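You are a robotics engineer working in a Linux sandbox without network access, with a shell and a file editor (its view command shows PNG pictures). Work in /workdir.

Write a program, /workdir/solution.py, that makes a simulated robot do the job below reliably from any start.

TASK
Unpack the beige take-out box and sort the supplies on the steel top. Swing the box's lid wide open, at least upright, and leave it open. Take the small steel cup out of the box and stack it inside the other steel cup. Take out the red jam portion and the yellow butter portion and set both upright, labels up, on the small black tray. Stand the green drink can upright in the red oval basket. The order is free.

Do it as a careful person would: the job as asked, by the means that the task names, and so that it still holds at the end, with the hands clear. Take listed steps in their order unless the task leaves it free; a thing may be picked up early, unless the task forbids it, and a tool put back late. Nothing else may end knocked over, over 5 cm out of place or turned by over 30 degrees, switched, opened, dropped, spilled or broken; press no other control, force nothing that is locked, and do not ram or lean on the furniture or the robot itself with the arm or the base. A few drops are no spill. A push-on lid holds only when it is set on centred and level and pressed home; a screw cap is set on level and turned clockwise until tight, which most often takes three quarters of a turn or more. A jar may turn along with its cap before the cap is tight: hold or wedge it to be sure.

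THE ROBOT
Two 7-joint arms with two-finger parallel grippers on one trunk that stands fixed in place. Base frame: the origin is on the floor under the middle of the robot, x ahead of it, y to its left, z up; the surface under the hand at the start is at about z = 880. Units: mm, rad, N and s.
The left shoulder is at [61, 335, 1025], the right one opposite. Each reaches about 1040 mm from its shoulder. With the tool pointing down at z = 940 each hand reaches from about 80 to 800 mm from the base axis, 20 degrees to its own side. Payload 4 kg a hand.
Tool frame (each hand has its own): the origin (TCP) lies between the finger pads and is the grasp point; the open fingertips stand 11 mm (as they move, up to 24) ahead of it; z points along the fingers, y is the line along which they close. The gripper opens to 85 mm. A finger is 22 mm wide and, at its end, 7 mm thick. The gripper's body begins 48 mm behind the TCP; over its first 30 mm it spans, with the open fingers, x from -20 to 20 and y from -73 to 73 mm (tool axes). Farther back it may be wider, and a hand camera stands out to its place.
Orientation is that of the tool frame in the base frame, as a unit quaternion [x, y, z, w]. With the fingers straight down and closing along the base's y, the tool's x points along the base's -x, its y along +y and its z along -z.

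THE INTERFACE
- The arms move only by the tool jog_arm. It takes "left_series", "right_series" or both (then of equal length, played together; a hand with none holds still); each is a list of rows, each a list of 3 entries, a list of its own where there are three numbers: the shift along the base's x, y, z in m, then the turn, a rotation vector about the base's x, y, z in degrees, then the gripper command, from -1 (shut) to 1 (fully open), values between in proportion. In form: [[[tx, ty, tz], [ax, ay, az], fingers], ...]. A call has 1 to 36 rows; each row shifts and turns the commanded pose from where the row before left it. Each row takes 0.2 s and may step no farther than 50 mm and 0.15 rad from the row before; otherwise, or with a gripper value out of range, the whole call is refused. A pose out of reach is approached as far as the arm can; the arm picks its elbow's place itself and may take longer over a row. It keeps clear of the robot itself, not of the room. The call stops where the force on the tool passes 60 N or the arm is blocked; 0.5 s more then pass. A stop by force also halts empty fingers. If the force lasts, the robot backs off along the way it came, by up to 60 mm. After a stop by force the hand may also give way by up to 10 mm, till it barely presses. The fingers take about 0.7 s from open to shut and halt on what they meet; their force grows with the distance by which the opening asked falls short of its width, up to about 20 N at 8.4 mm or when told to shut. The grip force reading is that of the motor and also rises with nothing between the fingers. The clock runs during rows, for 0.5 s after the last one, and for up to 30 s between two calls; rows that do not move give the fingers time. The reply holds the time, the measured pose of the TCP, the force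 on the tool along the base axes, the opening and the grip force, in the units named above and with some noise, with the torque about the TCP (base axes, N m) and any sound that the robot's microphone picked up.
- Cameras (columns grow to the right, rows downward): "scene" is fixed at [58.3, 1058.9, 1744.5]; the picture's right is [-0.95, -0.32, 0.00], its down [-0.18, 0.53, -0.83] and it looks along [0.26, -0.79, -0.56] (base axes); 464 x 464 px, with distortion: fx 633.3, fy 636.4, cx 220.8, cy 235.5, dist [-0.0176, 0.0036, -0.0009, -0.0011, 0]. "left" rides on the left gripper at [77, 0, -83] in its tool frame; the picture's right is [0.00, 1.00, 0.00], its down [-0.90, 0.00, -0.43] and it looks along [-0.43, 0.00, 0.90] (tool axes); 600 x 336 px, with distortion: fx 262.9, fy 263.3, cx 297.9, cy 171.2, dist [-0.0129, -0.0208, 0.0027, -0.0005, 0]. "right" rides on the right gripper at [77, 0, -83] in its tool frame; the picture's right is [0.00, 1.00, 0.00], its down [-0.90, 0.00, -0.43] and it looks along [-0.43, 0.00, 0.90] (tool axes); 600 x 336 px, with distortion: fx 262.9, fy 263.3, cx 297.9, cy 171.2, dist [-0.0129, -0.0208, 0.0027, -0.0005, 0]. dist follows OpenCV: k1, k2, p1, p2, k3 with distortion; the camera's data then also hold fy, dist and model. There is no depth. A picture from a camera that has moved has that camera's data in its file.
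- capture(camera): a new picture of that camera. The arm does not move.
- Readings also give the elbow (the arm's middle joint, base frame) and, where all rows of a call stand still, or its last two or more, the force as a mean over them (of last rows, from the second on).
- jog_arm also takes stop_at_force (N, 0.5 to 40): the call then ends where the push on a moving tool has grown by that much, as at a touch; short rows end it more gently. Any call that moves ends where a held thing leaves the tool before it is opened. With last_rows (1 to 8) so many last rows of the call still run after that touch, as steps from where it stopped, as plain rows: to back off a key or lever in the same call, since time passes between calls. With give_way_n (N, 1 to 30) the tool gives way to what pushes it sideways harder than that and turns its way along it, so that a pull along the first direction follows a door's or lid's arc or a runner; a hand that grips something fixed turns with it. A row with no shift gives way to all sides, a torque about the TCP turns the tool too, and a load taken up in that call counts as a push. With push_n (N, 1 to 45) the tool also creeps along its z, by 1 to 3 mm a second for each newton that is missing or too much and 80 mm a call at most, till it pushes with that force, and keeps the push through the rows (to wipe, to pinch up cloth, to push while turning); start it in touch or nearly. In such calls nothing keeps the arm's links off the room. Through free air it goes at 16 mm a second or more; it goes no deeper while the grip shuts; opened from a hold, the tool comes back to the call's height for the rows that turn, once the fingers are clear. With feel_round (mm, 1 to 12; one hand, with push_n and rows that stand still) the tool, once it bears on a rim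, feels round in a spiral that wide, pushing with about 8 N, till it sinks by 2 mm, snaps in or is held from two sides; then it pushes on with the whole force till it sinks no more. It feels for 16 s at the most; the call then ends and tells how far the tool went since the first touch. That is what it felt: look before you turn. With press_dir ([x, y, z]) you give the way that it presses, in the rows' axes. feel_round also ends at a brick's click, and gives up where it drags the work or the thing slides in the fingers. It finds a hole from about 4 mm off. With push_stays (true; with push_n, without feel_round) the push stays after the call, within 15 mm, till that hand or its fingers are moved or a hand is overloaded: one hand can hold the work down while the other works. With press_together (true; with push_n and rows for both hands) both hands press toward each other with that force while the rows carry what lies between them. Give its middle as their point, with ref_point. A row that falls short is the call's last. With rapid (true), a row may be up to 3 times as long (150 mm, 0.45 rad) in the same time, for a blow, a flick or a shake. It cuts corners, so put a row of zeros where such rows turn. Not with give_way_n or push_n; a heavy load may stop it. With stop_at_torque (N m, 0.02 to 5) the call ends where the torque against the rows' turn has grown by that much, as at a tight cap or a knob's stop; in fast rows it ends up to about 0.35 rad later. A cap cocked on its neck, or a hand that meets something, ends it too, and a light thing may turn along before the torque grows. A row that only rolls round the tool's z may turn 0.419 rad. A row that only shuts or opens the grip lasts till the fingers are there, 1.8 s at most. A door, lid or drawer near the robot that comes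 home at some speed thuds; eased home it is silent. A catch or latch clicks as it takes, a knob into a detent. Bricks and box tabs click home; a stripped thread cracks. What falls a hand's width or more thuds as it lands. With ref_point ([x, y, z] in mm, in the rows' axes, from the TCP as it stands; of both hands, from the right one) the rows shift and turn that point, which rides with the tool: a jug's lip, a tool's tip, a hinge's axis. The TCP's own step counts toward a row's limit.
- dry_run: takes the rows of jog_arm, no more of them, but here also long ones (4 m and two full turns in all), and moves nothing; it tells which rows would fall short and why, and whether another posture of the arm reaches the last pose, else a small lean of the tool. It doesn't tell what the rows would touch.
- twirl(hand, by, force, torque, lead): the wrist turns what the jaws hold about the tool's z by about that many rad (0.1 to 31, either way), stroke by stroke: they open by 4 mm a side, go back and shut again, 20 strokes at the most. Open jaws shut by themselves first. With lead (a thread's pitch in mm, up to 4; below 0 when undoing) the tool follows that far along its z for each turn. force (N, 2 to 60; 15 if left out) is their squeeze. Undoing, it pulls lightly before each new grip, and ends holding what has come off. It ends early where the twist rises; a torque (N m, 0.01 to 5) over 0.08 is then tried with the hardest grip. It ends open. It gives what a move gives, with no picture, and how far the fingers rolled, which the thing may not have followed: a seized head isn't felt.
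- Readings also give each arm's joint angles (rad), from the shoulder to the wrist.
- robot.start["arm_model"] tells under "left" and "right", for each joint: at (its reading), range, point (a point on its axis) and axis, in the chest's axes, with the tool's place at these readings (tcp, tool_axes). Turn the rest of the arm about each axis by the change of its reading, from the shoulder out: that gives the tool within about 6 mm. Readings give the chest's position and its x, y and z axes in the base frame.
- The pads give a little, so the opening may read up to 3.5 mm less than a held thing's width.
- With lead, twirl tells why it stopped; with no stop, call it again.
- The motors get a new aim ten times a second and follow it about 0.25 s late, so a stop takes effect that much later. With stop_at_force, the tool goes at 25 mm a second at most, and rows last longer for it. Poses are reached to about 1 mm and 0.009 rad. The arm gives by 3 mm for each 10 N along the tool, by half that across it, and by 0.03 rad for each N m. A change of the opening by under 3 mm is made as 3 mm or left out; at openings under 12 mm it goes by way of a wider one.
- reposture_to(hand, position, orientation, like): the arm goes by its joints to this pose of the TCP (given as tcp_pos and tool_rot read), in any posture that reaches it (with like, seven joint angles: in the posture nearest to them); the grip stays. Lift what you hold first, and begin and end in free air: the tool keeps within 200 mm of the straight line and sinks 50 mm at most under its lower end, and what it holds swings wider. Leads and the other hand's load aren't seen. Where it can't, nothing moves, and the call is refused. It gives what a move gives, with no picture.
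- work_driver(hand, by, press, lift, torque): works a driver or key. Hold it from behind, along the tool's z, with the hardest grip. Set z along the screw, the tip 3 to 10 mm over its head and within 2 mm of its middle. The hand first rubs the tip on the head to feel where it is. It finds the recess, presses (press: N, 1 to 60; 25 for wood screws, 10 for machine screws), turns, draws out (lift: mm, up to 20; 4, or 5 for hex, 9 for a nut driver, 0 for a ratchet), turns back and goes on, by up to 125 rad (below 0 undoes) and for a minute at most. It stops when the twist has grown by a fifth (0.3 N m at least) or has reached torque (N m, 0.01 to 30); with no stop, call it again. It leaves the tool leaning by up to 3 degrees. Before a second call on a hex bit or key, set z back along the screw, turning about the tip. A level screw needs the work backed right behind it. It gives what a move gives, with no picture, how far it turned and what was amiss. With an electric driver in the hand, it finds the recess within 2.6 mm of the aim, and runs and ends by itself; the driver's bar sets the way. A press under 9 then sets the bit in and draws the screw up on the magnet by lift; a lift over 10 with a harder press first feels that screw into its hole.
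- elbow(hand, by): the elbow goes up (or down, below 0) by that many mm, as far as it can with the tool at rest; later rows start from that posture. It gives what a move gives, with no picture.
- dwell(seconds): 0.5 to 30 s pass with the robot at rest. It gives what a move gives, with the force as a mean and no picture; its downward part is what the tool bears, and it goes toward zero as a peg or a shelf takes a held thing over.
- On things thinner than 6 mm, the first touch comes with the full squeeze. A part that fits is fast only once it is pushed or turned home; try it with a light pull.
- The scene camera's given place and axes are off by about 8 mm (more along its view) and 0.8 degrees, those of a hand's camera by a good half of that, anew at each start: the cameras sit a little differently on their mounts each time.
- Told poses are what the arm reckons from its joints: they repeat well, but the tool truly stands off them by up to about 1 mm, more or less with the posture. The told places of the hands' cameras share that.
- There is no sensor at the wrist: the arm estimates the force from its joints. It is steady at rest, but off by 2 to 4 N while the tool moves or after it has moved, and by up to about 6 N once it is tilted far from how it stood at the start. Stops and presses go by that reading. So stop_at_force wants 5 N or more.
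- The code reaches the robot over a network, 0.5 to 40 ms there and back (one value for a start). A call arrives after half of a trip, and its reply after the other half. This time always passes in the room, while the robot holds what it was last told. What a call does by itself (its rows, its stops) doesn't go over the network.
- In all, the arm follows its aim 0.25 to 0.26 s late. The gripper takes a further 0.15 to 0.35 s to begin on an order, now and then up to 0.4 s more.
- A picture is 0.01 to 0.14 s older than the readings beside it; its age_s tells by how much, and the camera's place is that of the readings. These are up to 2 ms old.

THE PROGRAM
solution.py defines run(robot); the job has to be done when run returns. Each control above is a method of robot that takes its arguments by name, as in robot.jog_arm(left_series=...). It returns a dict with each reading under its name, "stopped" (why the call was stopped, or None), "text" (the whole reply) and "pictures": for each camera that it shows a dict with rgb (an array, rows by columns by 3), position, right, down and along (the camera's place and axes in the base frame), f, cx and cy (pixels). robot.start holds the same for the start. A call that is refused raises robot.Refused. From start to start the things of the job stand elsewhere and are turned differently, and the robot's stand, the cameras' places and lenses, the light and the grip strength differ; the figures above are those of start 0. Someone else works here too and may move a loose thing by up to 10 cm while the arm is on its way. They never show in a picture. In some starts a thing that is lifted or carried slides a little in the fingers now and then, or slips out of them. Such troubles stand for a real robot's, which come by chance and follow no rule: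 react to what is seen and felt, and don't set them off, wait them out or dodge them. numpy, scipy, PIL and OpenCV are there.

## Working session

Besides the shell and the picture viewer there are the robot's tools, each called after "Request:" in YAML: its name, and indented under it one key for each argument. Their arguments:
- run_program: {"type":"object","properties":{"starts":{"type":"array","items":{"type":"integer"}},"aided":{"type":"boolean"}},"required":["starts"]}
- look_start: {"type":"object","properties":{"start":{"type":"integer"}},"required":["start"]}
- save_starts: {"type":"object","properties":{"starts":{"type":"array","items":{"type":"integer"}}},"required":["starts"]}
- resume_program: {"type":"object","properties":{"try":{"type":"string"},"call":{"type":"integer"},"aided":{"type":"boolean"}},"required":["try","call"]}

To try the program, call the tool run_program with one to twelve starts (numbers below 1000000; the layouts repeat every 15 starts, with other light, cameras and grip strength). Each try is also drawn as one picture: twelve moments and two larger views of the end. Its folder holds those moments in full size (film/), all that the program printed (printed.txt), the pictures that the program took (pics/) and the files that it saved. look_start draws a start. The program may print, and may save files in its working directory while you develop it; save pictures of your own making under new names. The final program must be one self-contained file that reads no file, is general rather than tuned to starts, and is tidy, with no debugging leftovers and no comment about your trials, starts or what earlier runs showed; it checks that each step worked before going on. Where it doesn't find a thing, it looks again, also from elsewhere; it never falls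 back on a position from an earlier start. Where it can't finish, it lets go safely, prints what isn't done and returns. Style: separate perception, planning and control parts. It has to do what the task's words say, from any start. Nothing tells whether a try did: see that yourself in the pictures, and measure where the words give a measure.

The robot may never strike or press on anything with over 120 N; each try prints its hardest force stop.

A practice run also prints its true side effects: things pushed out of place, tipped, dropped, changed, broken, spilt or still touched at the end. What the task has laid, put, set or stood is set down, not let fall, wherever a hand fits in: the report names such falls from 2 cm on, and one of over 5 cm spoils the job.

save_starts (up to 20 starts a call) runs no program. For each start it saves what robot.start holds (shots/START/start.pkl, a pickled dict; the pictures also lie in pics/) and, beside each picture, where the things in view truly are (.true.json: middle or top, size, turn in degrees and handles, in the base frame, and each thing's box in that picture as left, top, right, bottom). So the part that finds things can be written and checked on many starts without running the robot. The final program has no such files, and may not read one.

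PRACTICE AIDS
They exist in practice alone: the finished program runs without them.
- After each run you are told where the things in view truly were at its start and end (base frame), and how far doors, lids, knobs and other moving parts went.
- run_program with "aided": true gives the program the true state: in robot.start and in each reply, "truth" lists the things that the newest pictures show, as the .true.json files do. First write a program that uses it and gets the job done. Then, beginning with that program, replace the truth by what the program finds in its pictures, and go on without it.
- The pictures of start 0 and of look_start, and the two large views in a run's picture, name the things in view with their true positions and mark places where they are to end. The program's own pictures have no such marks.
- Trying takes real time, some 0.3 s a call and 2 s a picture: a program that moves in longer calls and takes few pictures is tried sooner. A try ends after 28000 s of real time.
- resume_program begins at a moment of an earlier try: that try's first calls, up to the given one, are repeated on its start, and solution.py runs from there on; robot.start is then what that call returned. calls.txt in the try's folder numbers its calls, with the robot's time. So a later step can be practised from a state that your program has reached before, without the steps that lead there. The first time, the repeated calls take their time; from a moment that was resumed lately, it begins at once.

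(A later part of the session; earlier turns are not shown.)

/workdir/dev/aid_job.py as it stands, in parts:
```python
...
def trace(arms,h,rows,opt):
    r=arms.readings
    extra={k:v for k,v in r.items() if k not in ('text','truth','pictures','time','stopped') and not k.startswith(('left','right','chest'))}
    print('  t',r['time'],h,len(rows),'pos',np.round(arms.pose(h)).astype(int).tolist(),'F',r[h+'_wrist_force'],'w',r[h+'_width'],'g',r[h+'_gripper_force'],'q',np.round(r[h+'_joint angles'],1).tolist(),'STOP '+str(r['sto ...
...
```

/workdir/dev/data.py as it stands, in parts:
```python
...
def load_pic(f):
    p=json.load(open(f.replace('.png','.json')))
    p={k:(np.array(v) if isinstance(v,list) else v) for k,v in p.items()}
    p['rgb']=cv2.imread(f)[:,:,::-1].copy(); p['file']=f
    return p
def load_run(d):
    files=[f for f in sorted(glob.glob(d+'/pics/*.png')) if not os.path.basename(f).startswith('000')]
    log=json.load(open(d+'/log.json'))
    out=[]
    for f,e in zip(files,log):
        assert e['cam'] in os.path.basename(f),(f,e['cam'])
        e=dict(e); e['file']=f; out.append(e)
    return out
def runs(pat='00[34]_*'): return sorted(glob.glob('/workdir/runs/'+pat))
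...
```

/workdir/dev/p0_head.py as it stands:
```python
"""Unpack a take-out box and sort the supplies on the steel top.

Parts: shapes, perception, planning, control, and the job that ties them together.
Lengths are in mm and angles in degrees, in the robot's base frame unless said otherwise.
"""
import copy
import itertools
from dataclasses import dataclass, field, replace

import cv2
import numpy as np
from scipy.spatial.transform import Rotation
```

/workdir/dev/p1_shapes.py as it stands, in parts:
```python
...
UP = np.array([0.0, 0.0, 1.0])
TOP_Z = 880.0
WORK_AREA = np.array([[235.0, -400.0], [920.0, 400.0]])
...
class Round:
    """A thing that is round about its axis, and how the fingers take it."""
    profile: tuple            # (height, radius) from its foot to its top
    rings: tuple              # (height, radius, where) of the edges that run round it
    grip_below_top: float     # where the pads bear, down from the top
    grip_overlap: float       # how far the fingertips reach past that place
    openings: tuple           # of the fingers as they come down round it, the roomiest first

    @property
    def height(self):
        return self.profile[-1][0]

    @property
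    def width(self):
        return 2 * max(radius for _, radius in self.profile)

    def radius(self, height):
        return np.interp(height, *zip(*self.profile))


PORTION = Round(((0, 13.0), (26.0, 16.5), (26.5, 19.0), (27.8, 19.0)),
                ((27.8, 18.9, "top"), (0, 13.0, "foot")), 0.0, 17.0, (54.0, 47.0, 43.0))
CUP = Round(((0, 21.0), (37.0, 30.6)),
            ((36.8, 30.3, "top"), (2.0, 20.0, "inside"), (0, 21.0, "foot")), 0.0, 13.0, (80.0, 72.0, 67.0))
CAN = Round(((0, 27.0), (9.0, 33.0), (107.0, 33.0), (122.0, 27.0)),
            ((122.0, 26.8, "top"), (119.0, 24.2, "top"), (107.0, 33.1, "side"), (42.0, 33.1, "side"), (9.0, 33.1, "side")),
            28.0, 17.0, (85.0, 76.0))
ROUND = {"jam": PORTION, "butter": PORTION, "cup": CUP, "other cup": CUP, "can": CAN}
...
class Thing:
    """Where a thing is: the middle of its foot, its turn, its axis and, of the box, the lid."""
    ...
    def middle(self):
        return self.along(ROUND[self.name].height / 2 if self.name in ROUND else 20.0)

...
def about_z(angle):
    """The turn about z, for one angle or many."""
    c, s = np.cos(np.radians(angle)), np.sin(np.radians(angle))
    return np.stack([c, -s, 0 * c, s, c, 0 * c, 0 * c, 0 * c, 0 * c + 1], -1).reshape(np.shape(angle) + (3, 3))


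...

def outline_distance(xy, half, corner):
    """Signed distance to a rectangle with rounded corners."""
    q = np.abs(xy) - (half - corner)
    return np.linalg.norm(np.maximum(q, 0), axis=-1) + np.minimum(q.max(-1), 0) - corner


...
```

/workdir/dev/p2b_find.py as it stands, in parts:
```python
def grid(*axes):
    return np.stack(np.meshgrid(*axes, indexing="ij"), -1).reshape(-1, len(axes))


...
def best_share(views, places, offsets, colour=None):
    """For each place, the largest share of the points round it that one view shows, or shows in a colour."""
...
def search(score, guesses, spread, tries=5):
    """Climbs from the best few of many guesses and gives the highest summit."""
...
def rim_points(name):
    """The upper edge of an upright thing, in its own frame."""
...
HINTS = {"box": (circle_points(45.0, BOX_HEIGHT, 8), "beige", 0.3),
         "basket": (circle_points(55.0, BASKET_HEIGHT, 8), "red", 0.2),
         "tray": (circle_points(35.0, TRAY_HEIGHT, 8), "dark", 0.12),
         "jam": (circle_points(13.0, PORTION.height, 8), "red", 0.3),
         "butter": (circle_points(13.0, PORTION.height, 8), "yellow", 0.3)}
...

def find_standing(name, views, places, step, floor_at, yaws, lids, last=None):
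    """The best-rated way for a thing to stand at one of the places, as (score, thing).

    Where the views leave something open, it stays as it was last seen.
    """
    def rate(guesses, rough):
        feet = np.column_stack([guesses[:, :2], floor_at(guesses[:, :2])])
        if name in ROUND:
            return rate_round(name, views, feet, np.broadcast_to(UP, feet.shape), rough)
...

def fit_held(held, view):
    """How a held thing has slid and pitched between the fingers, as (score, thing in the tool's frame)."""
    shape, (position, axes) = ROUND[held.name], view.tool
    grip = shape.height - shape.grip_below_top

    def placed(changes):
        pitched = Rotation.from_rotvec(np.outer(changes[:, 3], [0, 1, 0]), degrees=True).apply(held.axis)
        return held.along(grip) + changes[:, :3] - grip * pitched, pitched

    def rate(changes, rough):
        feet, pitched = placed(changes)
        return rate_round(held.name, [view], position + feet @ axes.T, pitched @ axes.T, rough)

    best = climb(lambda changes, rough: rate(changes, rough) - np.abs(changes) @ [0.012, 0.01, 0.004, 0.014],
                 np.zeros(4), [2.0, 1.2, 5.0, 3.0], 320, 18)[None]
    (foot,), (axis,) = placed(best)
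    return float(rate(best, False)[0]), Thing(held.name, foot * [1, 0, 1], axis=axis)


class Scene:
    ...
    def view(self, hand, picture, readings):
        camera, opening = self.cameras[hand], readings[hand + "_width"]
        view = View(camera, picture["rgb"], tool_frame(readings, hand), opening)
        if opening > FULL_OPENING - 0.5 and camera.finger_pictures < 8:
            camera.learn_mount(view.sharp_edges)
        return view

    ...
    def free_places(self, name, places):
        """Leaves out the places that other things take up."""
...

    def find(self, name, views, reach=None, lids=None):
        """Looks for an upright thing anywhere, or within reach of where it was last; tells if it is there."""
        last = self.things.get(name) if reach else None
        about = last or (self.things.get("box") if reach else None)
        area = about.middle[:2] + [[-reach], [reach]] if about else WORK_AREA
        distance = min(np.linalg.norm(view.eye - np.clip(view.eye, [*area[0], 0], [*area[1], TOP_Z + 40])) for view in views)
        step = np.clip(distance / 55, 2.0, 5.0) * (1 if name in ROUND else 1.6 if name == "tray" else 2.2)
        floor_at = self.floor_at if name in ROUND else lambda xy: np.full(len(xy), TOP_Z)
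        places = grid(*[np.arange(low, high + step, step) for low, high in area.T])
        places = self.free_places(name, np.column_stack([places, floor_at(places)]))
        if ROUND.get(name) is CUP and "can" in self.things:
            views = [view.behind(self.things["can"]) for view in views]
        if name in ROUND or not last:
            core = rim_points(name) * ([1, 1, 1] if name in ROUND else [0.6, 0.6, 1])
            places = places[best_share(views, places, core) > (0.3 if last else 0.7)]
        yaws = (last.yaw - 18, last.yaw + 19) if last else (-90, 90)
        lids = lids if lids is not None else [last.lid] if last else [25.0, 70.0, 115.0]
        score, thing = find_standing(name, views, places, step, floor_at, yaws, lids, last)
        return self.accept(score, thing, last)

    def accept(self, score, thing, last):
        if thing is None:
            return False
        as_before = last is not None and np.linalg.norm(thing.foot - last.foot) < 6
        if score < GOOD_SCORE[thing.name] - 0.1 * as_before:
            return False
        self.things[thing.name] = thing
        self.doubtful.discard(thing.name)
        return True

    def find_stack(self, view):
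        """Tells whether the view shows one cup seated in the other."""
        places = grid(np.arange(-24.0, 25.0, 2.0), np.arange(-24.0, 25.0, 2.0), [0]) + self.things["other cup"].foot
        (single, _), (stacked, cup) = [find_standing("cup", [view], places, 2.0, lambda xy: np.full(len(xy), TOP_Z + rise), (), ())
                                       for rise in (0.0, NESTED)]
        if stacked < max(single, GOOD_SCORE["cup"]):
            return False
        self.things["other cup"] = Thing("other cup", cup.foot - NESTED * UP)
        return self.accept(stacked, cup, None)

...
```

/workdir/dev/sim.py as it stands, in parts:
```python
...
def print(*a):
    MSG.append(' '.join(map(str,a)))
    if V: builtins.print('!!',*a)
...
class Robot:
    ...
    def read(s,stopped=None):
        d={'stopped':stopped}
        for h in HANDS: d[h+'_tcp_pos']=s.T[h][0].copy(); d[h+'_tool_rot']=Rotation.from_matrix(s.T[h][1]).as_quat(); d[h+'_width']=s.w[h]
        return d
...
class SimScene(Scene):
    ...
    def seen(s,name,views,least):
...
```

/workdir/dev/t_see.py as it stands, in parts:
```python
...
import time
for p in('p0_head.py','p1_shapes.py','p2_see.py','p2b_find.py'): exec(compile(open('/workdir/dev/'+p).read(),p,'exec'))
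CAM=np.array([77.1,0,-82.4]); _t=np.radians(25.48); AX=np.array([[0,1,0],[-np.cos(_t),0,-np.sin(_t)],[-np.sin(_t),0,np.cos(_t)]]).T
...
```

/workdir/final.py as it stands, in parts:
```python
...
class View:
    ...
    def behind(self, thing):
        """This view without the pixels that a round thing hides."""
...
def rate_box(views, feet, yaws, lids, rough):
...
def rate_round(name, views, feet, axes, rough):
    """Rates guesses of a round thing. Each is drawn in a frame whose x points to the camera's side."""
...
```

Request:
run_program:
  starts: [0,1,2,4,7,8,9,13]
  aided: true

```text
start 0: the program ran to its end; ended at 164 s after 112 calls; force stops 0; side effects: limette can was dropped, not set down; jam portion was let fall 5 cm into its place; butter portion was let fall 4 cm into its place; drink can was let fall 5 cm into its place; picture: runs/007_start0/film.png
truly, at the start (base frame, mm): take-out box lid middle [506.0, 50.0, 969.0], turned to 24.7 degrees (shut 0.0, open 125.0); sauce cup middle [492.0, 50.0, 902.0], turned 90.0 degrees; sauce cup prep top [439.0, 313.0, 884.0], turned -84.0 degrees; jam portion middle [492.0, -16.0, 898.0], turned 90.0 degrees; bill tray middle [293.0, 78.0, 887.0], turned 91.0 degrees; butter portion middle [492.0, 116.0, 898.0], turned 90.0 degrees; drink can middle [711.0, -186.0, 941.0], turned 147.0 degrees; serving basket middle [357.0, -157.0, 902.0], turned 176.0 degrees; sauce cup middle [439.0, 313.0, 898.0], turned -84.0 degrees; take-out box middle [492.0, 50.0, 900.0], turned -90.0 degrees; retarder thermostat middle [203.0, -150.0, 845.0], turned to 90.0 degrees (shut 0.0, open 180.0); lemon half middle [330.0, 493.0, 904.0], turned 90.0 degrees; lemon half middle [390.0,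 493.0, 904.0], turned 90.0 degrees
truly, at the end (base frame, mm): take-out box lid middle [616.0, 50.0, 981.0], turned to 114.5 degrees (shut 0.0, open 125.0); sauce cup middle [493.0, 97.0, 902.0], turned 88.0 degrees; sauce cup prep top [439.0, 313.0, 884.0], turned -84.0 degrees; jam portion middle [470.0, -15.0, 898.0], turned 89.0 degrees; bill tray middle [293.0, 78.0, 887.0], turned 91.0 degrees; butter portion middle [439.0, 100.0, 898.0], turned 89.0 degrees; drink can middle [389.0, -153.0, 945.0], turned 165.0 degrees; serving basket middle [366.0, -156.0, 902.0], turned 180.0 degrees; take-out box middle [492.0, 50.0, 900.0], turned -90.0 degrees; sauce cup middle [439.0, 313.0, 898.0], turned -84.0 degrees; retarder thermostat middle [203.0, -150.0, 845.0], turned to 90.0 degrees (shut 0.0, open 180.0); top dough drawer middle [362.0, 50.0, 732.0], slid to -0.0 (shut 0.0, open 380.0); lemon half middle [390.0, 493.0, 904.0], turned 90.0 degrees; lemon half middle [330.0, 493.0, 904.0], turned 90.0 degrees
truly, parts that move: take-out box lid turns from 0 (shut) to 125 (open) degrees: 24.7 at the start, 24.7 to 114.5 on the way, 114.5 at the end; retarder thermostat turns from 0 (shut) to 180 (open) degrees: 90 at the start, 90 to 90 on the way, 90 at the end; top dough drawer slides from 0 (shut) to 380 (open) mm: -0 at the start, -0 to -0 on the way, -0 at the end; fourth dough drawer slides from 0 (shut) to 380 (open) mm: -0 at the start, -0 to -0 on the way, -0 at the end; middle dough drawer slides from 0 (shut) to 380 (open) mm: -0 at the start, -0 to -0 on the way, -0 at the end
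can from 60 went 13 tilt 0 z 945.0
butter from 54 went 30 tilt 0 z 898.0
jam from 54 went 45 tilt 10 z 900.0
cup from 51 went 39 tilt 0 z 902.0

start 1: the program ran to its end; ended at 181 s after 123 calls; force stops 0; side effects: sauce cup tipped; limette can tipped; limette can was dropped, not set down; jam portion was dropped, not set down; jam portion was let fall 5 cm into its place; butter portion was let fall 4 cm into its place; picture: runs/007_start1/film.png
truly, at the start (base frame, mm): take-out box lid middle [576.0, 50.0, 969.0], turned to 24.7 degrees (shut 0.0, open 125.0); sauce cup middle [562.0, 50.0, 902.0], turned 90.0 degrees; sauce cup prep top [462.0, 225.0, 884.0], turned -148.0 degrees; jam portion middle [562.0, -16.0, 898.0], turned 90.0 degrees; bill tray middle [336.0, 78.0, 887.0], turned -6.0 degrees; butter portion middle [562.0, 116.0, 898.0], turned 90.0 degrees; drink can middle [694.0, -194.0, 941.0], turned 11.0 degrees; serving basket middle [352.0, -152.0, 902.0], turned -98.0 degrees; sauce cup middle [462.0, 225.0, 898.0], turned -148.0 degrees; retarder thermostat middle [253.0, -150.0, 845.0], turned to 90.0 degrees (shut 0.0, open 180.0); take-out box middle [562.0, 50.0, 900.0], turned -90.0 degrees; lemon half middle [380.0, 493.0, 904.0], turned 90.0 degrees
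truly, at the end (base frame, mm): take-out box lid middle [691.0, 63.0, 982.0], turned to 113.8 degrees (shut 0.0, open 125.0); sauce cup middle [584.0, 104.0, 909.0], turned 86.0 degrees; sauce cup prep top [462.0, 225.0, 884.0], turned -148.0 degrees; jam portion middle [452.0, 45.0, 894.0], turned 78.0 degrees; bill tray middle [336.0, 78.0, 887.0], turned -6.0 degrees; butter portion middle [521.0, 111.0, 898.0], turned 91.0 degrees; drink can middle [492.0, -116.0, 913.0], turned 31.0 degrees; serving basket middle [352.0, -152.0, 902.0], turned -98.0 degrees; take-out box middle [569.0, 79.0, 900.0], turned -97.0 degrees; sauce cup middle [462.0, 225.0, 898.0], turned -148.0 degrees; top dough drawer middle [412.0, 50.0, 732.0], slid to -0.0 (shut 0.0, open 380.0); retarder thermostat middle [253.0, -150.0, 845.0], turned to 90.0 degrees (shut 0.0, open 180.0); lemon half middle [440.0, 493.0, 904.0], turned 90.0 degrees; fourth dough drawer middle [412.0, 50.0, 619.0], slid to -0.0 (shut 0.0, open 380.0)
truly, parts that move: take-out box lid turns from 0 (shut) to 125 (open) degrees: 24.7 at the start, 24.6 to 113.8 on the way, 113.8 at the end; retarder thermostat turns from 0 (shut) to 180 (open) degrees: 90 at the start, 90 to 90 on the way, 90 at the end; top dough drawer slides from 0 (shut) to 380 (open) mm: -0 at the start, -0 to -0 on the way, -0 at the end; fourth dough drawer slides from 0 (shut) to 380 (open) mm: -0 at the start, -0 to -0 on the way, -0 at the end; middle dough drawer slides from 0 (shut) to 380 (open) mm: -0 at the start, -0 to -0 on the way, -0 at the end
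can from 60 went 79 tilt 90 z 913.0
butter from 54 went 31 tilt 15 z 900.0
jam from 54 went 10 tilt 0 z 894.0
cup from 51 went 72 tilt 76 z 909.0

start 2: the program ran to its end; ended at 180 s after 117 calls; force stops 0; side effects: sauce cup tipped; limette can was dropped, not set down; jam portion was let fall 5 cm into its place; butter portion was let fall 4 cm into its place; drink can was let fall 5 cm into its place; picture: runs/007_start2/film.png
truly, at the start (base frame, mm): take-out box lid middle [680.0, 0.0, 969.0], turned to 24.7 degrees (shut 0.0, open 125.0); sauce cup middle [666.0, 0.0, 902.0], turned 90.0 degrees; sauce cup prep top [695.0, 251.0, 884.0], turned 37.0 degrees; jam portion middle [666.0, -66.0, 898.0], turned 90.0 degrees; bill tray middle [334.0, 34.0, 887.0], turned 100.0 degrees; butter portion middle [666.0, 66.0, 898.0], turned 90.0 degrees; drink can middle [704.0, -176.0, 941.0], turned 147.0 degrees; serving basket middle [443.0, -216.0, 902.0], turned -167.0 degrees; retarder thermostat middle [203.0, -200.0, 845.0], turned to 90.0 degrees (shut 0.0, open 180.0)
truly, at the end (base frame, mm): take-out box lid middle [789.0, 0.0, 981.0], turned to 114.4 degrees (shut 0.0, open 125.0); sauce cup middle [702.0, 64.0, 909.0], turned 30.0 degrees; sauce cup prep top [695.0, 251.0, 884.0], turned 37.0 degrees; jam portion middle [609.0, -52.0, 900.0], turned 91.0 degrees; bill tray middle [334.0, 34.0, 887.0], turned 100.0 degrees; butter portion middle [629.0, 57.0, 898.0], turned 90.0 degrees; drink can middle [495.0, -208.0, 945.0], turned 150.0 degrees; serving basket middle [462.0, -216.0, 902.0], turned -163.0 degrees; take-out box middle [665.0, 0.0, 900.0], turned -90.0 degrees; sauce cup middle [695.0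, 251.0, 898.0], turned 37.0 degrees; retarder thermostat middle [203.0, -200.0, 845.0], turned to 90.0 degrees (shut 0.0, open 180.0); top dough drawer middle [362.0, 0.0, 732.0], slid to -0.0 (shut 0.0, open 380.0)
truly, parts that move: take-out box lid turns from 0 (shut) to 125 (open) degrees: 24.7 at the start, 24.7 to 114.4 on the way, 114.4 at the end; retarder thermostat turns from 0 (shut) to 180 (open) degrees: 90 at the start, 90 to 90 on the way, 90 at the end; top dough drawer slides from 0 (shut) to 380 (open) mm: -0 at the start, -0 to -0 on the way, -0 at the end; fourth dough drawer slides from 0 (shut) to 380 (open) mm: -0 at the start, -0 to -0 on the way, -0 at the end; lemon press lever turns from 0 (shut) to 80 (open) degrees: -0 at the start, -0 to -0 on the way, -0 at the end
can from 60 went 52 tilt 0 z 945.0
butter from 55 went 28 tilt 0 z 898.0
jam from 54 went 4 tilt 13 z 900.0
cup from 51 went 66 tilt 76 z 909.0

start 4: the program ran to its end; ended at 159 s after 106 calls; force stops 0; side effects: jam portion was let fall 5 cm into its place; picture: runs/007_start4/film.png
truly, at the start (base frame, mm): take-out box lid middle [655.0, 0.0, 969.0], turned to 24.7 degrees (shut 0.0, open 125.0); sauce cup middle [641.0, 0.0, 902.0], turned 90.0 degrees; sauce cup prep top [311.0, 178.0, 884.0], turned 3.0 degrees; jam portion middle [641.0, -66.0, 898.0], turned 90.0 degrees; bill tray middle [537.0, 203.0, 887.0], turned 29.0 degrees; butter portion middle [641.0, 66.0, 898.0], turned 90.0 degrees; drink can middle [695.0, -200.0, 941.0], turned 144.0 degrees; serving basket middle [370.0, -160.0, 902.0], turned -30.0 degrees; sauce cup middle [311.0, 178.0, 898.0], turned 3.0 degrees; retarder thermostat middle [203.0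, -200.0, 845.0], turned to 90.0 degrees (shut 0.0, open 180.0); lemon half middle [330.0, 443.0, 904.0], turned 90.0 degrees; lemon half middle [390.0, 443.0, 904.0], turned 90.0 degrees; take-out box middle [641.0, 0.0, 900.0], turned -90.0 degrees; side plate middle [360.0, 460.0, 892.0], turned 90.0 degrees; lemon half middle [360.0, 495.0, 904.0], turned 90.0 degrees
truly, at the end (base frame, mm): take-out box lid middle [765.0, 0.0, 981.0], turned to 114.1 degrees (shut 0.0, open 125.0); sauce cup middle [608.0, 17.0, 902.0], turned 93.0 degrees; sauce cup prep top [311.0, 178.0, 884.0], turned 3.0 degrees; jam portion middle [593.0, 75.0, 898.0], turned 95.0 degrees; bill tray middle [537.0, 203.0, 887.0], turned 29.0 degrees; butter portion middle [636.0, 66.0, 898.0], turned 89.0 degrees; drink can middle [358.0, -169.0, 945.0], turned 133.0 degrees; serving basket middle [370.0, -162.0, 902.0], turned -30.0 degrees; take-out box middle [641.0, 0.0, 900.0], turned -90.0 degrees; sauce cup middle [311.0, 178.0, 898.0], turned 3.0 degrees; retarder thermostat middle [203.0, -200.0, 845.0], turned to 90.0 degrees (shut 0.0, open 180.0); top dough drawer middle [362.0, 0.0, 732.0], slid to -0.0 (shut 0.0, open 380.0)
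truly, parts that move: take-out box lid turns from 0 (shut) to 125 (open) degrees: 24.7 at the start, 24.7 to 114.1 on the way, 114.1 at the end; retarder thermostat turns from 0 (shut) to 180 (open) degrees: 90 at the start, 90 to 90 on the way, 90 at the end; top dough drawer slides from 0 (shut) to 380 (open) mm: -0 at the start, -0 to -0 on the way, -0 at the end; fourth dough drawer slides from 0 (shut) to 380 (open) mm: -0 at the start, -0 to -0 on the way, -0 at the end
can from 35 went 15 tilt 0 z 945.0
butter from 54 went 20 tilt 0 z 898.0
jam from 54 went 40 tilt 0 z 898.0
cup from 54 went 26 tilt 0 z 902.0

start 7: the program ran to its end; ended at 169 s after 108 calls; force stops 0; side effects: fry basket was pushed out of place; jam portion was let fall 4 cm into its place; butter portion was let fall 5 cm into its place; drink can was let fall 4 cm into its place; picture: runs/007_start7/film.png
truly, at the start (base frame, mm): take-out box lid middle [708.0, 0.0, 969.0], turned to 24.7 degrees (shut 0.0, open 125.0); sauce cup middle [694.0, 0.0, 902.0], turned 90.0 degrees; sauce cup prep top [482.0, 238.0, 884.0], turned 68.0 degrees; jam portion middle [694.0, -66.0, 898.0], turned 90.0 degrees; bill tray middle [417.0, 55.0, 887.0], turned -99.0 degrees; butter portion middle [694.0, 66.0, 898.0], turned 90.0 degrees; drink can middle [665.0, -189.0, 941.0], turned -2.0 degrees; serving basket middle [504.0, -190.0, 902.0], turned -180.0 degrees; sauce cup middle [482.0, 238.0, 898.0], turned 68.0 degrees; retarder thermostat middle [253.0, -200.0, 845.0], turned to 90.0 degrees (shut 0.0, open 180.0); lemon half middle [380.0, 443.0, 904.0], turned 90.0 degrees; lemon half middle [440.0, 443.0, 904.0], turned 90.0 degrees
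truly, at the end (base frame, mm): take-out box lid middle [817.0, 1.0, 981.0], turned to 114.0 degrees (shut 0.0, open 125.0); sauce cup middle [666.0, 33.0, 902.0], turned 99.0 degrees; sauce cup prep top [482.0, 238.0, 884.0], turned 68.0 degrees; jam portion middle [690.0, -62.0, 898.0], turned 91.0 degrees; bill tray middle [417.0, 55.0, 887.0], turned -99.0 degrees; butter portion middle [640.0, 71.0, 898.0], turned 97.0 degrees; drink can middle [661.0, -173.0, 941.0], turned -2.0 degrees; serving basket middle [401.0, -191.0, 902.0], turned 164.0 degrees; take-out box middle [693.0, 0.0, 900.0], turned -90.0 degrees; sauce cup middle [482.0, 238.0, 898.0], turned 68.0 degrees; retarder thermostat middle [253.0, -200.0, 845.0], turned to 90.0 degrees (shut 0.0, open 180.0); top dough drawer middle [412.0, 0.0, 732.0], slid to -0.0 (shut 0.0, open 380.0)
truly, parts that move: take-out box lid turns from 0 (shut) to 125 (open) degrees: 24.7 at the start, 24.7 to 114 on the way, 114 at the end; retarder thermostat turns from 0 (shut) to 180 (open) degrees: 90 at the start, 90 to 90 on the way, 90 at the end; top dough drawer slides from 0 (shut) to 380 (open) mm: -0 at the start, -0 to -0 on the way, -0 at the end; fourth dough drawer slides from 0 (shut) to 380 (open) mm: -0 at the start, -0 to -0 on the way, -0 at the end
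can from 60 went 59 tilt 0 z 941.0
butter from 55 went 31 tilt 0 z 898.0
jam from 54 went 48 tilt 0 z 898.0
cup from 55 went 42 tilt 0 z 902.0

start 8: the program ran to its end; ended at 186 s after 126 calls; force stops 0; side effects: sauce cup tipped; jam portion tipped; jam portion was let fall 3 cm into its place; butter portion was let fall 4 cm into its place; drink can was let fall 5 cm into its place; picture: runs/007_start8/film.png
truly, at the start (base frame, mm): take-out box lid middle [624.0, 0.0, 969.0], turned to 24.7 degrees (shut 0.0, open 125.0); sauce cup middle [610.0, 0.0, 902.0], turned 90.0 degrees; sauce cup prep top [315.0, 252.0, 884.0], turned 82.0 degrees; jam portion middle [610.0, -66.0, 898.0], turned 90.0 degrees; bill tray middle [284.0, 15.0, 887.0], turned -173.0 degrees; butter portion middle [610.0, 66.0, 898.0], turned 90.0 degrees; drink can middle [653.0, -189.0, 941.0], turned -41.0 degrees; serving basket middle [420.0, -190.0, 902.0], turned 180.0 degrees; sauce cup middle [315.0, 252.0, 898.0], turned 82.0 degrees; retarder thermostat middle [203.0, -200.0, 845.0], turned to 90.0 degrees (shut 0.0, open 180.0); take-out box middle [610.0, 0.0, 900.0], turned -90.0 degrees; lemon half middle [330.0, 443.0, 904.0], turned 90.0 degrees; lemon half middle [390.0, 443.0, 904.0], turned 90.0 degrees
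truly, at the end (base frame, mm): take-out box lid middle [733.0, 0.0, 981.0], turned to 114.1 degrees (shut 0.0, open 125.0); sauce cup middle [583.0, 5.0, 909.0], turned 65.0 degrees; sauce cup prep top [315.0, 252.0, 884.0], turned 82.0 degrees; jam portion middle [560.0, -50.0, 899.0], turned 91.0 degrees; bill tray middle [284.0, 15.0, 887.0], turned -173.0 degrees; butter portion middle [556.0, 63.0, 898.0], turned 64.0 degrees; drink can middle [646.0, -197.0, 941.0], turned -32.0 degrees; serving basket middle [420.0, -190.0, 902.0], turned 180.0 degrees; take-out box middle [610.0, 0.0, 900.0], turned -90.0 degrees; top dough drawer middle [362.0, 0.0, 732.0], slid to -0.0 (shut 0.0, open 380.0); sauce cup middle [315.0, 252.0, 898.0], turned 82.0 degrees; retarder thermostat middle [203.0, -200.0, 845.0], turned to 90.0 degrees (shut 0.0, open 180.0)
truly, parts that move: take-out box lid turns from 0 (shut) to 125 (open) degrees: 24.7 at the start, 24.7 to 114.1 on the way, 114.1 at the end; retarder thermostat turns from 0 (shut) to 180 (open) degrees: 90 at the start, 90 to 90 on the way, 90 at the end; top dough drawer slides from 0 (shut) to 380 (open) mm: -0 at the start, -0 to -0 on the way, -0 at the end; fourth dough drawer slides from 0 (shut) to 380 (open) mm: -0 at the start, -0 to -0 on the way, -0 at the end
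can from 60 went 37 tilt 0 z 941.0
butter from 54 went 36 tilt 15 z 900.0
jam from 54 went 51 tilt 75 z 899.0
cup from 55 went 86 tilt 76 z 909.0

start 9: the program ran to its end; ended at 263 s after 176 calls; force stops 0; side effects: none; picture: runs/007_start9/film.png
truly, at the start (base frame, mm): take-out box lid middle [514.0, 0.0, 969.0], turned to 24.7 degrees (shut 0.0, open 125.0); sauce cup middle [500.0, 0.0, 902.0], turned 90.0 degrees; sauce cup prep top [463.0, 172.0, 884.0], turned -29.0 degrees; jam portion middle [500.0, -66.0, 898.0], turned 90.0 degrees; bill tray middle [294.0, -37.0, 887.0], turned 4.0 degrees; butter portion middle [500.0, 66.0, 898.0], turned 90.0 degrees; drink can middle [692.0, -105.0, 941.0], turned 56.0 degrees; serving basket middle [363.0, -213.0, 902.0], turned 3.0 degrees; sauce cup middle [463.0, 172.0, 898.0], turned -29.0 degrees; take-out box middle [500.0, 0.0, 900.0], turned -90.0 degrees; retarder thermostat middle [203.0, -200.0, 845.0], turned to 90.0 degrees (shut 0.0, open 180.0); lemon half middle [330.0, 443.0, 904.0], turned 90.0 degrees; lemon half middle [390.0, 443.0, 904.0], turned 90.0 degrees; side plate middle [360.0, 460.0, 892.0], turned 90.0 degrees
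truly, at the end (base frame, mm): take-out box lid middle [514.0, 0.0, 969.0], turned to 24.7 degrees (shut 0.0, open 125.0); sauce cup middle [500.0, 0.0, 902.0], turned 90.0 degrees; sauce cup prep top [463.0, 172.0, 884.0], turned -29.0 degrees; jam portion middle [500.0, -66.0, 898.0], turned 90.0 degrees; bill tray middle [294.0, -37.0, 887.0], turned 4.0 degrees; butter portion middle [500.0, 66.0, 898.0], turned 90.0 degrees; drink can middle [678.0, -110.0, 941.0], turned 49.0 degrees; serving basket middle [363.0, -213.0, 902.0], turned 3.0 degrees; take-out box middle [500.0, 0.0, 900.0], turned -90.0 degrees; lemon half middle [390.0, 443.0, 904.0], turned 90.0 degrees; side plate middle [360.0, 460.0, 892.0], turned 90.0 degrees; sauce cup middle [463.0, 172.0, 898.0], turned -29.0 degrees
truly, parts that move: take-out box lid turns from 0 (shut) to 125 (open) degrees: 24.7 at the start, 24.7 to 24.7 on the way, 24.7 at the end; retarder thermostat turns from 0 (shut) to 180 (open) degrees: 90 at the start, 90 to 90 on the way, 90 at the end; top dough drawer slides from 0 (shut) to 380 (open) mm: -0 at the start, -0 to -0 on the way, -0 at the end; lemon press lever turns from 0 (shut) to 80 (open) degrees: -0 at the start, -0 to -0 on the way, -0 at the end
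can from 60 went 50 tilt 0 z 941.0
the can stands in the way of the lid
the butter is nowhere to be seen
the jam is nowhere to be seen
the cup is nowhere to be seen

start 13: the program ran to its end; ended at 169 s after 118 calls; force stops 0; side effects: limette can tipped; limette can on the floor; fry basket was pushed out of place; jam portion was dropped, not set down; limette can was dropped, not set down; jam portion was let fall 5 cm into its place; picture: runs/007_start13/film.png
truly, at the start (base frame, mm): take-out box lid middle [594.0, 71.0, 969.0], turned to 24.7 degrees (shut 0.0, open 125.0); sauce cup middle [580.0, 71.0, 902.0], turned 90.0 degrees; sauce cup prep top [277.0, 256.0, 884.0], turned -133.0 degrees; jam portion middle [580.0, 5.0, 898.0], turned 90.0 degrees; bill tray middle [352.0, 96.0, 887.0], turned -38.0 degrees; butter portion middle [580.0, 137.0, 898.0], turned 90.0 degrees; drink can middle [678.0, -260.0, 941.0], turned -82.0 degrees; serving basket middle [372.0, -190.0, 902.0], turned 16.0 degrees; sauce cup middle [277.0, 256.0, 898.0], turned -133.0 degrees; retarder thermostat middle [203.0, -200.0, 845.0], turned to 90.0 degrees (shut 0.0, open 180.0); lemon half middle [330.0, 443.0, 904.0], turned 90.0 degrees; take-out box middle [580.0, 71.0, 900.0], turned -90.0 degrees; lemon half middle [390.0, 443.0, 904.0], turned 90.0 degrees; side plate middle [360.0, 460.0, 892.0], turned 90.0 degrees; lemon half middle [360.0, 495.0, 904.0], turned 90.0 degrees
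truly, at the end (base frame, mm): take-out box lid middle [702.0, 71.0, 982.0], turned to 113.2 degrees (shut 0.0, open 125.0); sauce cup middle [277.0, 257.0, 925.0], turned 89.0 degrees; sauce cup prep top [277.0, 256.0, 884.0], turned -133.0 degrees; jam portion middle [556.0, 12.0, 898.0], turned 87.0 degrees; bill tray middle [352.0, 96.0, 887.0], turned -38.0 degrees; butter portion middle [523.0, 109.0, 900.0], turned 97.0 degrees; drink can middle [547.0, -468.0, 33.0], turned -11.0 degrees; serving basket middle [256.0, -108.0, 902.0], turned 110.0 degrees; sauce cup middle [277.0, 256.0, 898.0], turned -133.0 degrees; lemon half middle [330.0, 443.0, 904.0], turned 90.0 degrees; lemon half middle [390.0, 443.0, 904.0], turned 90.0 degrees; side plate middle [360.0, 460.0, 892.0], turned 90.0 degrees; lemon half middle [360.0, 495.0, 904.0], turned 90.0 degrees; retarder thermostat middle [203.0, -200.0, 845.0], turned to 90.0 degrees (shut 0.0, open 180.0); take-out box middle [580.0, 71.0, 900.0], turned -90.0 degrees; top dough drawer middle [362.0, 0.0, 732.0], slid to -0.0 (shut 0.0, open 380.0)
truly, parts that move: take-out box lid turns from 0 (shut) to 125 (open) degrees: 24.7 at the start, 24.7 to 113.2 on the way, 113.2 at the end; retarder thermostat turns from 0 (shut) to 180 (open) degrees: 90 at the start, 90 to 90 on the way, 90 at the end; top dough drawer slides from 0 (shut) to 380 (open) mm: -0 at the start, -0 to -0 on the way, -0 at the end; fourth dough drawer slides from 0 (shut) to 380 (open) mm: -0 at the start, -0 to -0 on the way, -0 at the end
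can from 61 went 315 tilt 90 z 33.0
no hand gets to a place to look from
butter from 54 went 43 tilt 15 z 900.0
jam from 54 went 41 tilt 0 z 898.0
cup from 51 went 4 tilt 30 z 925.0
```

```bash
cd /workdir/dev; cat > t10.py <<'E'
from t_see import *
NM={'drink can':'can','sauce cup':'cup','jam portion':'jam','butter portion':'butter'}
def cases(pat='007_*'):
    out=[]
    for d in runs(pat):
        log=load_run(d); 
        tr=[l for l in open(d+'/trace.txt')]; k=0
        for l in tr:
            if l.startswith(' look'): k=int(l.split()[1])
            if l.startswith('{'):
                c=eval(l)
                if c['tilt']>8 and c['centre'][2]>800: out.append((d,k,NM[c['name']],c))
    return out
if __name__=='__main__':
    rows=[]
    for d,k,n,c in cases():
        print(os.path.basename(d),k,n,c['tilt'],c['centre'])
        log=load_run(d); ims=[]
        for e in log[k:k+2]:
            p=load_pic(e['file']); q=(np.array(c['centre'])-p['position'])@np.stack([p['right'],p['down'],p['along']],1)
            u,v=int(p['cx']+p['f']*q[0]/q[2]),int(p['cy']+p['f']*q[1]/q[2]); r=90 if n=='can' else 50
            im=cv2.copyMakeBorder(p['rgb'],r,r,r,r,0)[v:v+2*r,u:u+2*r]; ims.append(cv2.resize(im,(200,200),interpolation=cv2.INTER_CUBIC))
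        rows.append(np.hstack(ims))
    while len(rows)%3: rows.append(rows[0]*0)
    cv2.imwrite('/tmp/m.png',np.vstack([np.hstack(rows[i:i+3]) for i in range(0,len(rows),3)])[:,:,::-1]); print(c)
E
python3 t10.py
```

```text
007_start0 19 jam 10 [436.0, 6.0, 900.0]
007_start1 8 can 90 [492.0, -116.0, 913.0]
007_start1 18 butter 15 [515.0, 111.0, 900.0]
007_start1 28 cup 76 [584.0, 104.0, 909.0]
007_start13 16 butter 15 [523.0, 109.0, 900.0]
007_start13 26 cup 30 [277.0, 257.0, 925.0]
007_start2 19 jam 13 [609.0, -52.0, 900.0]
007_start2 25 cup 76 [702.0, 64.0, 909.0]
007_start8 16 butter 15 [553.0, 53.0, 900.0]
007_start8 22 jam 75 [560.0, -50.0, 899.0]
007_start8 28 cup 76 [583.0, 5.0, 909.0]
{'name': 'sauce cup', 'centre': [583.0, 5.0, 909.0], 'size': [62.0, 62.0, 37.0], 'yaw': 65.0, 'tilt': 76, 'foot_top_z': [870.0, 949.0]}
```

View /tmp/m.png

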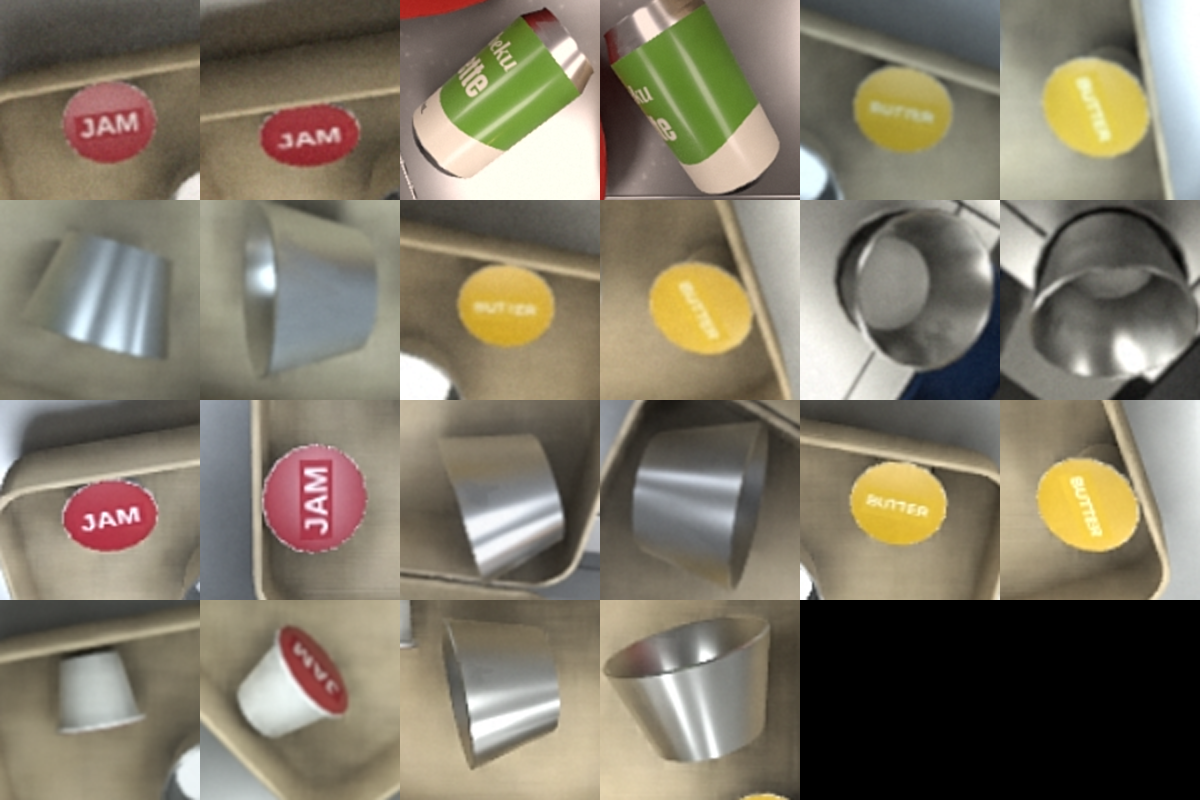

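```bash
cd /workdir/dev; python3 - <<'E'
def sub(f,a,b,c=1):
    s=open(f).read(); assert a in s,(f,a); open(f,'w').write(s.replace(a,b,c))
f='p1_shapes.py'
sub(f,'''    grip_below_top: float ''','''    lying_lean: float         # of its axis, when it lies on its side
    grip_below_top: float ''')
sub(f,'''(0, 13.0, "foot")), 0.0, 17.0,''','''(0, 13.0, "foot")), 76.0, 0.0, 17.0,''')
sub(f,'''(0, 21.0, "foot")), 0.0, 13.0,''','''(0, 21.0, "foot")), 75.5, 0.0, 13.0,''')
sub(f,'''            28.0, 17.0, (85.0''','''            90.0, 28.0, 17.0, (85.0''')
sub(f,'''    @property
    def lean(self):
        return np.degrees(np.arccos(np.clip(self.axis[2], -1, 1)))
''','''    @property
    def lean(self):
        return np.degrees(np.arccos(np.clip(self.axis[2], -1, 1)))

    @property
    def lying(self):
        return self.lean > 45
''')
sub(f,'''def outline_distance(''','''def resting(name, points, yaws, lean):
    """The feet and axes of a round thing that rests with its middle over the points and leans toward the yaws."""
    shape, c, s = ROUND[name], np.cos(np.radians(lean)), np.sin(np.radians(lean))
    axes = about_z(yaws) @ [s, 0, c]
    rise = max(radius * s - (z - shape.height / 2) * c for z, radius in shape.profile)
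    return points + rise * UP - shape.height / 2 * axes, axes


def outline_distance(''')
f='p2b_find.py'
s=open(f).read()
a=s.index('def find_standing'); b=s.index('def fit_held')
s=s[:a]+'''def find_resting(name, views, places, step, floor_at, last=None, lying=False, lids=()):
    """The best-rated way for a thing to stand, or lie, at one of the places, as (score, thing).

    A guess is x and y and, where they matter, the yaw and the lid's angle. What the views leave
    open stays as it was last seen.
    """
    def placed(guesses):
        points = np.column_stack([guesses[:, :2], floor_at(guesses[:, :2])])
        yaws = guesses[:, 2] if guesses.shape[1] > 2 else np.zeros(len(guesses))
        return resting(name, points, yaws, lying * ROUND[name].lying_lean) if name in ROUND else (points, yaws)

    def rate(guesses, rough):
        if name in ROUND:
            return rate_round(name, views, *placed(guesses), rough)
        if name == "box":
            return rate_box(views, *placed(guesses), guesses[:, 3], rough)
        return (rate_tray if name == "tray" else rate_basket)(views, *placed(guesses), rough)

    def score(guesses, rough):
        if last is None:
            return rate(guesses, rough)
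        change = np.linalg.norm(guesses - [*last.middle[:2], last.yaw, last.lid][:guesses.shape[1]], axis=1)
        return rate(guesses, rough) + 0.06 * np.exp(-change ** 2 / 72) - 0.0003 * change

    if name in HINTS and not lying:
        offsets, colour, least = HINTS[name]
        places = places[best_share(views, places, offsets, colour) > least]
    if not len(places):
        return 0.0, None
    turn, span = (15.0, 45.0 if last else 180.0) if lying else (0.9 * step, 18.0 if last else 90.0)
    more = [np.arange(-span, span, turn) + (last.yaw if last else 0.0)] if lying or name not in ROUND else []
    guesses = grid(np.arange(len(places)), *more, *[lids] * (name == "box"))
    guesses = np.column_stack([places[guesses[:, 0].astype(int), :2], guesses[:, 1:]])
    best = search(score, guesses, np.array([step, step, turn, 6.0][:guesses.shape[1]]))
    (foot,), (axis,) = placed(best[None])
    yaw, lid = [*best[2:], 0.0, 0.0][:2]
    return float(rate(best[None], False)[0]), Thing(name, foot, yaw, axis if name in ROUND else UP, lid)


'''+s[b:]
a=s.index('    def find(self'); b=s.index('    def accept')
s=s[:a]+'''    def find(self, name, views, reach=None, lids=None, may_have_tipped=False):
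        """Looks for a thing anywhere, or within reach of where it was last; tells if it is there."""
        last = self.things.get(name) if reach else None
        about = last or (self.things.get("box") if reach else None)
        area = about.middle[:2] + [[-reach], [reach]] if about else WORK_AREA
        distance = min(np.linalg.norm(view.eye - np.clip(view.eye, [*area[0], 0], [*area[1], TOP_Z + 40])) for view in views)
        floor_at = self.floor_at if name in ROUND else lambda xy: np.full(len(xy), TOP_Z)
        lids = lids if lids is not None else [last.lid] if last else [25.0, 70.0, 115.0]
        if ROUND.get(name) is CUP and "can" in self.things:
            views = [view.behind(self.things["can"]) for view in views]
        found = []
        for lying in (False, True) if may_have_tipped and name in ROUND else (bool(last and last.lying),):
            coarse = 1.6 if lying or name == "tray" else 1.0 if name in ROUND else 2.2
            step = coarse * np.clip(distance / 55, 2.0, 5.0)
            places = grid(*[np.arange(low, high + step, step) for low, high in area.T])
            places = self.free_places(name, np.column_stack([places, floor_at(places)]))
            if name in ROUND or not last:
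                core = rim_points(name) * ([0.6, 0.6, 0.5] if lying else [1, 1, 1] if name in ROUND else [0.6, 0.6, 1])
                places = places[best_share(views, places, core) > (0.3 if last else 0.7)]
            found.append(find_resting(name, views, places, step, floor_at, None if may_have_tipped else last, lying, lids))
        return self.accept(*max(found, key=lambda each: each[0]), last)

'''+s[b:]
s=s.replace('''[find_standing("cup", [view], places, 2.0, lambda xy: np.full(len(xy), TOP_Z + rise), (), ())''','''[find_resting("cup", [view], places, 2.0, lambda xy: np.full(len(xy), TOP_Z + rise))''')
open(f,'w').write(s)
E
cat > t11.py <<'E'
from t10 import *
import functools
class S(Scene):
    def __init__(s): s.things={}; s.doubtful=set()
_fr=find_resting
def find_resting_log(*a,**k):
    t0=time.time(); r=_fr(*a,**k); RES.append((r,time.time()-t0)); return r
import t_see; t_see.find_resting=find_resting_log
RES=[]
ld=functools.lru_cache(1)(load)
def allcases():
    for d in runs('007_*'):
        k=0
        for l in open(d+'/trace.txt'):
            if l.startswith(' look'): k=int(l.split()[1])
            if l.startswith('{'):
                c=eval(l)
                if c['centre'][2]>800: yield d,k,NM[c['name']],c
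for i,(d,k,n,c) in enumerate(allcases()):
    if (c['tilt']>8)!=(sys.argv[1]=='tip'): continue
    L=ld(d); log=load_run(d)
    for vs in ([[k],[k+1],[k+2],[k,k+2]] if c['tilt']>8 else [[k]]):
        s=S(); s.things={m:Thing(m,np.array(v[0]),v[1],np.array(v[2]),v[3]) for m,v in log[k-1]['things'].items()}
        RES.clear(); s.find(n,[L[j+1][0] for j in vs],170.,may_have_tipped=True)
        print(os.path.basename(d)[4:],n,c['tilt'],len(vs),' | '.join(f"{r[0]:.2f} e{np.linalg.norm(r[1].middle-c['centre']):.0f} y{r[1].yaw%360:.0f} {t:.0f}s" if r[1] else 'none' for r,t in RES),flush=True)
E
export OMP_NUM_THREADS=1 OPENBLAS_NUM_THREADS=1; python3 t11.py tip > /tmp/a.txt 2>&1 & python3 t11.py up > /tmp/b.txt 2>&1; wait; cat /tmp/a.txt /tmp/b.txt
```

```text
start0 jam 10 1 0.61 e3 y0 0s | 0.66 e21 y175 0s
start0 jam 10 1 0.65 e3 y0 0s | 0.64 e23 y175 0s
start0 jam 10 1 0.55 e5 y0 0s | 0.58 e21 y179 0s
start0 jam 10 2 0.63 e3 y0 0s | 0.67 e21 y177 1s
start1 can 90 1 0.39 e39 y0 0s | 0.86 e2 y121 0s
start1 can 90 1 0.40 e39 y0 0s | 0.91 e1 y121 1s
start1 can 90 1 0.45 e31 y0 0s | 0.96 e1 y121 1s
start1 can 90 2 0.37 e37 y0 0s | 0.93 e1 y121 2s
start1 butter 15 1 0.70 e6 y0 0s | 0.59 e22 y191 0s
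start1 butter 15 1 0.71 e5 y0 0s | 0.51 e25 y203 0s
start1 butter 15 1 0.79 e5 y0 0s | 0.53 e22 y270 0s
start1 butter 15 2 0.81 e5 y0 0s | 0.54 e24 y203 1s
start1 cup 76 1 0.30 e146 y0 0s | 0.57 e54 y84 0s
start1 cup 76 1 0.32 e163 y0 0s | 0.54 e0 y354 0s
start1 cup 76 1 0.25 e112 y0 0s | 0.63 e0 y353 1s
start1 cup 76 2 0.30 e146 y0 0s | 0.40 e161 y69 1s
start13 butter 15 1 0.70 e3 y0 0s | 0.69 e18 y187 0s
start13 butter 15 1 0.71 e3 y0 0s | 0.50 e23 y195 0s
start13 butter 15 1 0.74 e4 y0 0s | 0.56 e15 y246 0s
start13 butter 15 2 0.78 e3 y0 0s | 0.61 e21 y209 1s
start13 cup 30 1 0.40 e199 y0 0s | 0.52 e70 y90 0s
start13 cup 30 1 0.28 e179 y0 0s | 0.69 e68 y89 0s
start13 cup 30 1 0.32 e91 y0 0s | 0.65 e100 y91 0s
start13 cup 30 2 0.40 e199 y0 0s | 0.61 e188 y232 1s
start2 jam 13 1 0.68 e5 y0 0s | 0.79 e21 y176 0s
start2 jam 13 1 0.68 e4 y0 0s | 0.75 e20 y174 0s
start2 jam 13 1 0.83 e3 y0 0s | 0.46 e24 y76 0s
start2 jam 13 2 0.80 e4 y0 0s | 0.52 e25 y180 1s
start2 cup 76 1 0.31 e12 y0 0s | 0.60 e1 y290 0s
start2 cup 76 1 0.34 e72 y0 0s | 0.65 e1 y292 1s
start2 cup 76 1 0.27 e12 y0 0s | 0.69 e1 y291 0s
start2 cup 76 2 0.26 e213 y0 0s | 0.71 e1 y291 1s
start8 butter 15 1 0.74 e6 y0 0s | 0.59 e24 y179 0s
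start8 butter 15 1 0.72 e5 y0 0s | 0.54 e26 y206 0s
start8 butter 15 1 0.78 e5 y0 0s | 0.55 e17 y242 0s
start8 butter 15 2 0.80 e6 y0 0s | 0.57 e24 y206 1s
start8 jam 75 1 0.25 e187 y0 0s | 0.42 e97 y233 0s
start8 jam 75 1 0.27 e145 y0 0s | 0.42 e144 y182 0s
start8 jam 75 1 0.34 e6 y0 0s | 0.94 e2 y360 0s
start8 jam 75 2 0.22 e234 y0 0s | 0.90 e2 y360 1s
start8 cup 76 1 0.30 e9 y0 0s | 0.45 e96 y88 0s
start8 cup 76 1 0.43 e72 y0 0s | 0.74 e2 y285 0s
start8 cup 76 1 0.25 e13 y0 0s | 0.84 e2 y286 0s
start8 cup 76 2 0.24 e8 y0 0s | 0.79 e2 y286 1s
start0 can 0 1 0.63 e0 y0 0s | 0.38 e175 y270 0s
start0 butter 0 1 0.77 e2 y0 0s | 0.60 e12 y188 0s
start0 cup 0 1 0.82 e2 y0 0s | 0.49 e10 y186 0s
start1 jam 0 1 0.88 e1 y0 0s | 0.45 e8 y219 0s
start13 jam 0 1 0.63 e3 y0 0s | 0.59 e16 y189 0s
start2 can 0 1 0.79 e1 y0 0s | 0.41 e204 y355 1s
start2 butter 0 1 0.75 e2 y0 0s | 0.67 e18 y195 0s
start4 can 0 1 0.63 e1 y0 0s | 0.38 e39 y229 0s
start4 butter 0 1 0.67 e1 y0 0s | 0.46 e13 y181 0s
start4 jam 0 1 0.56 e1 y0 0s | 0.40 e22 y175 0s
start4 cup 0 1 0.75 e1 y0 0s | 0.75 e214 y26 0s
start7 can 0 1 0.99 e1 y0 0s | 0.52 e40 y98 0s
start7 butter 0 1 0.65 e0 y0 0s | 0.68 e18 y186 0s
start7 jam 0 1 0.67 e1 y0 0s | 0.66 e18 y166 0s
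start7 cup 0 1 0.70 e2 y0 0s | 0.66 e54 y89 0s
start8 can 0 1 1.00 e1 y0 0s | 0.55 e40 y247 0s
start9 can 0 1 0.94 e2 y0 0s | 0.50 e41 y96 1s
```

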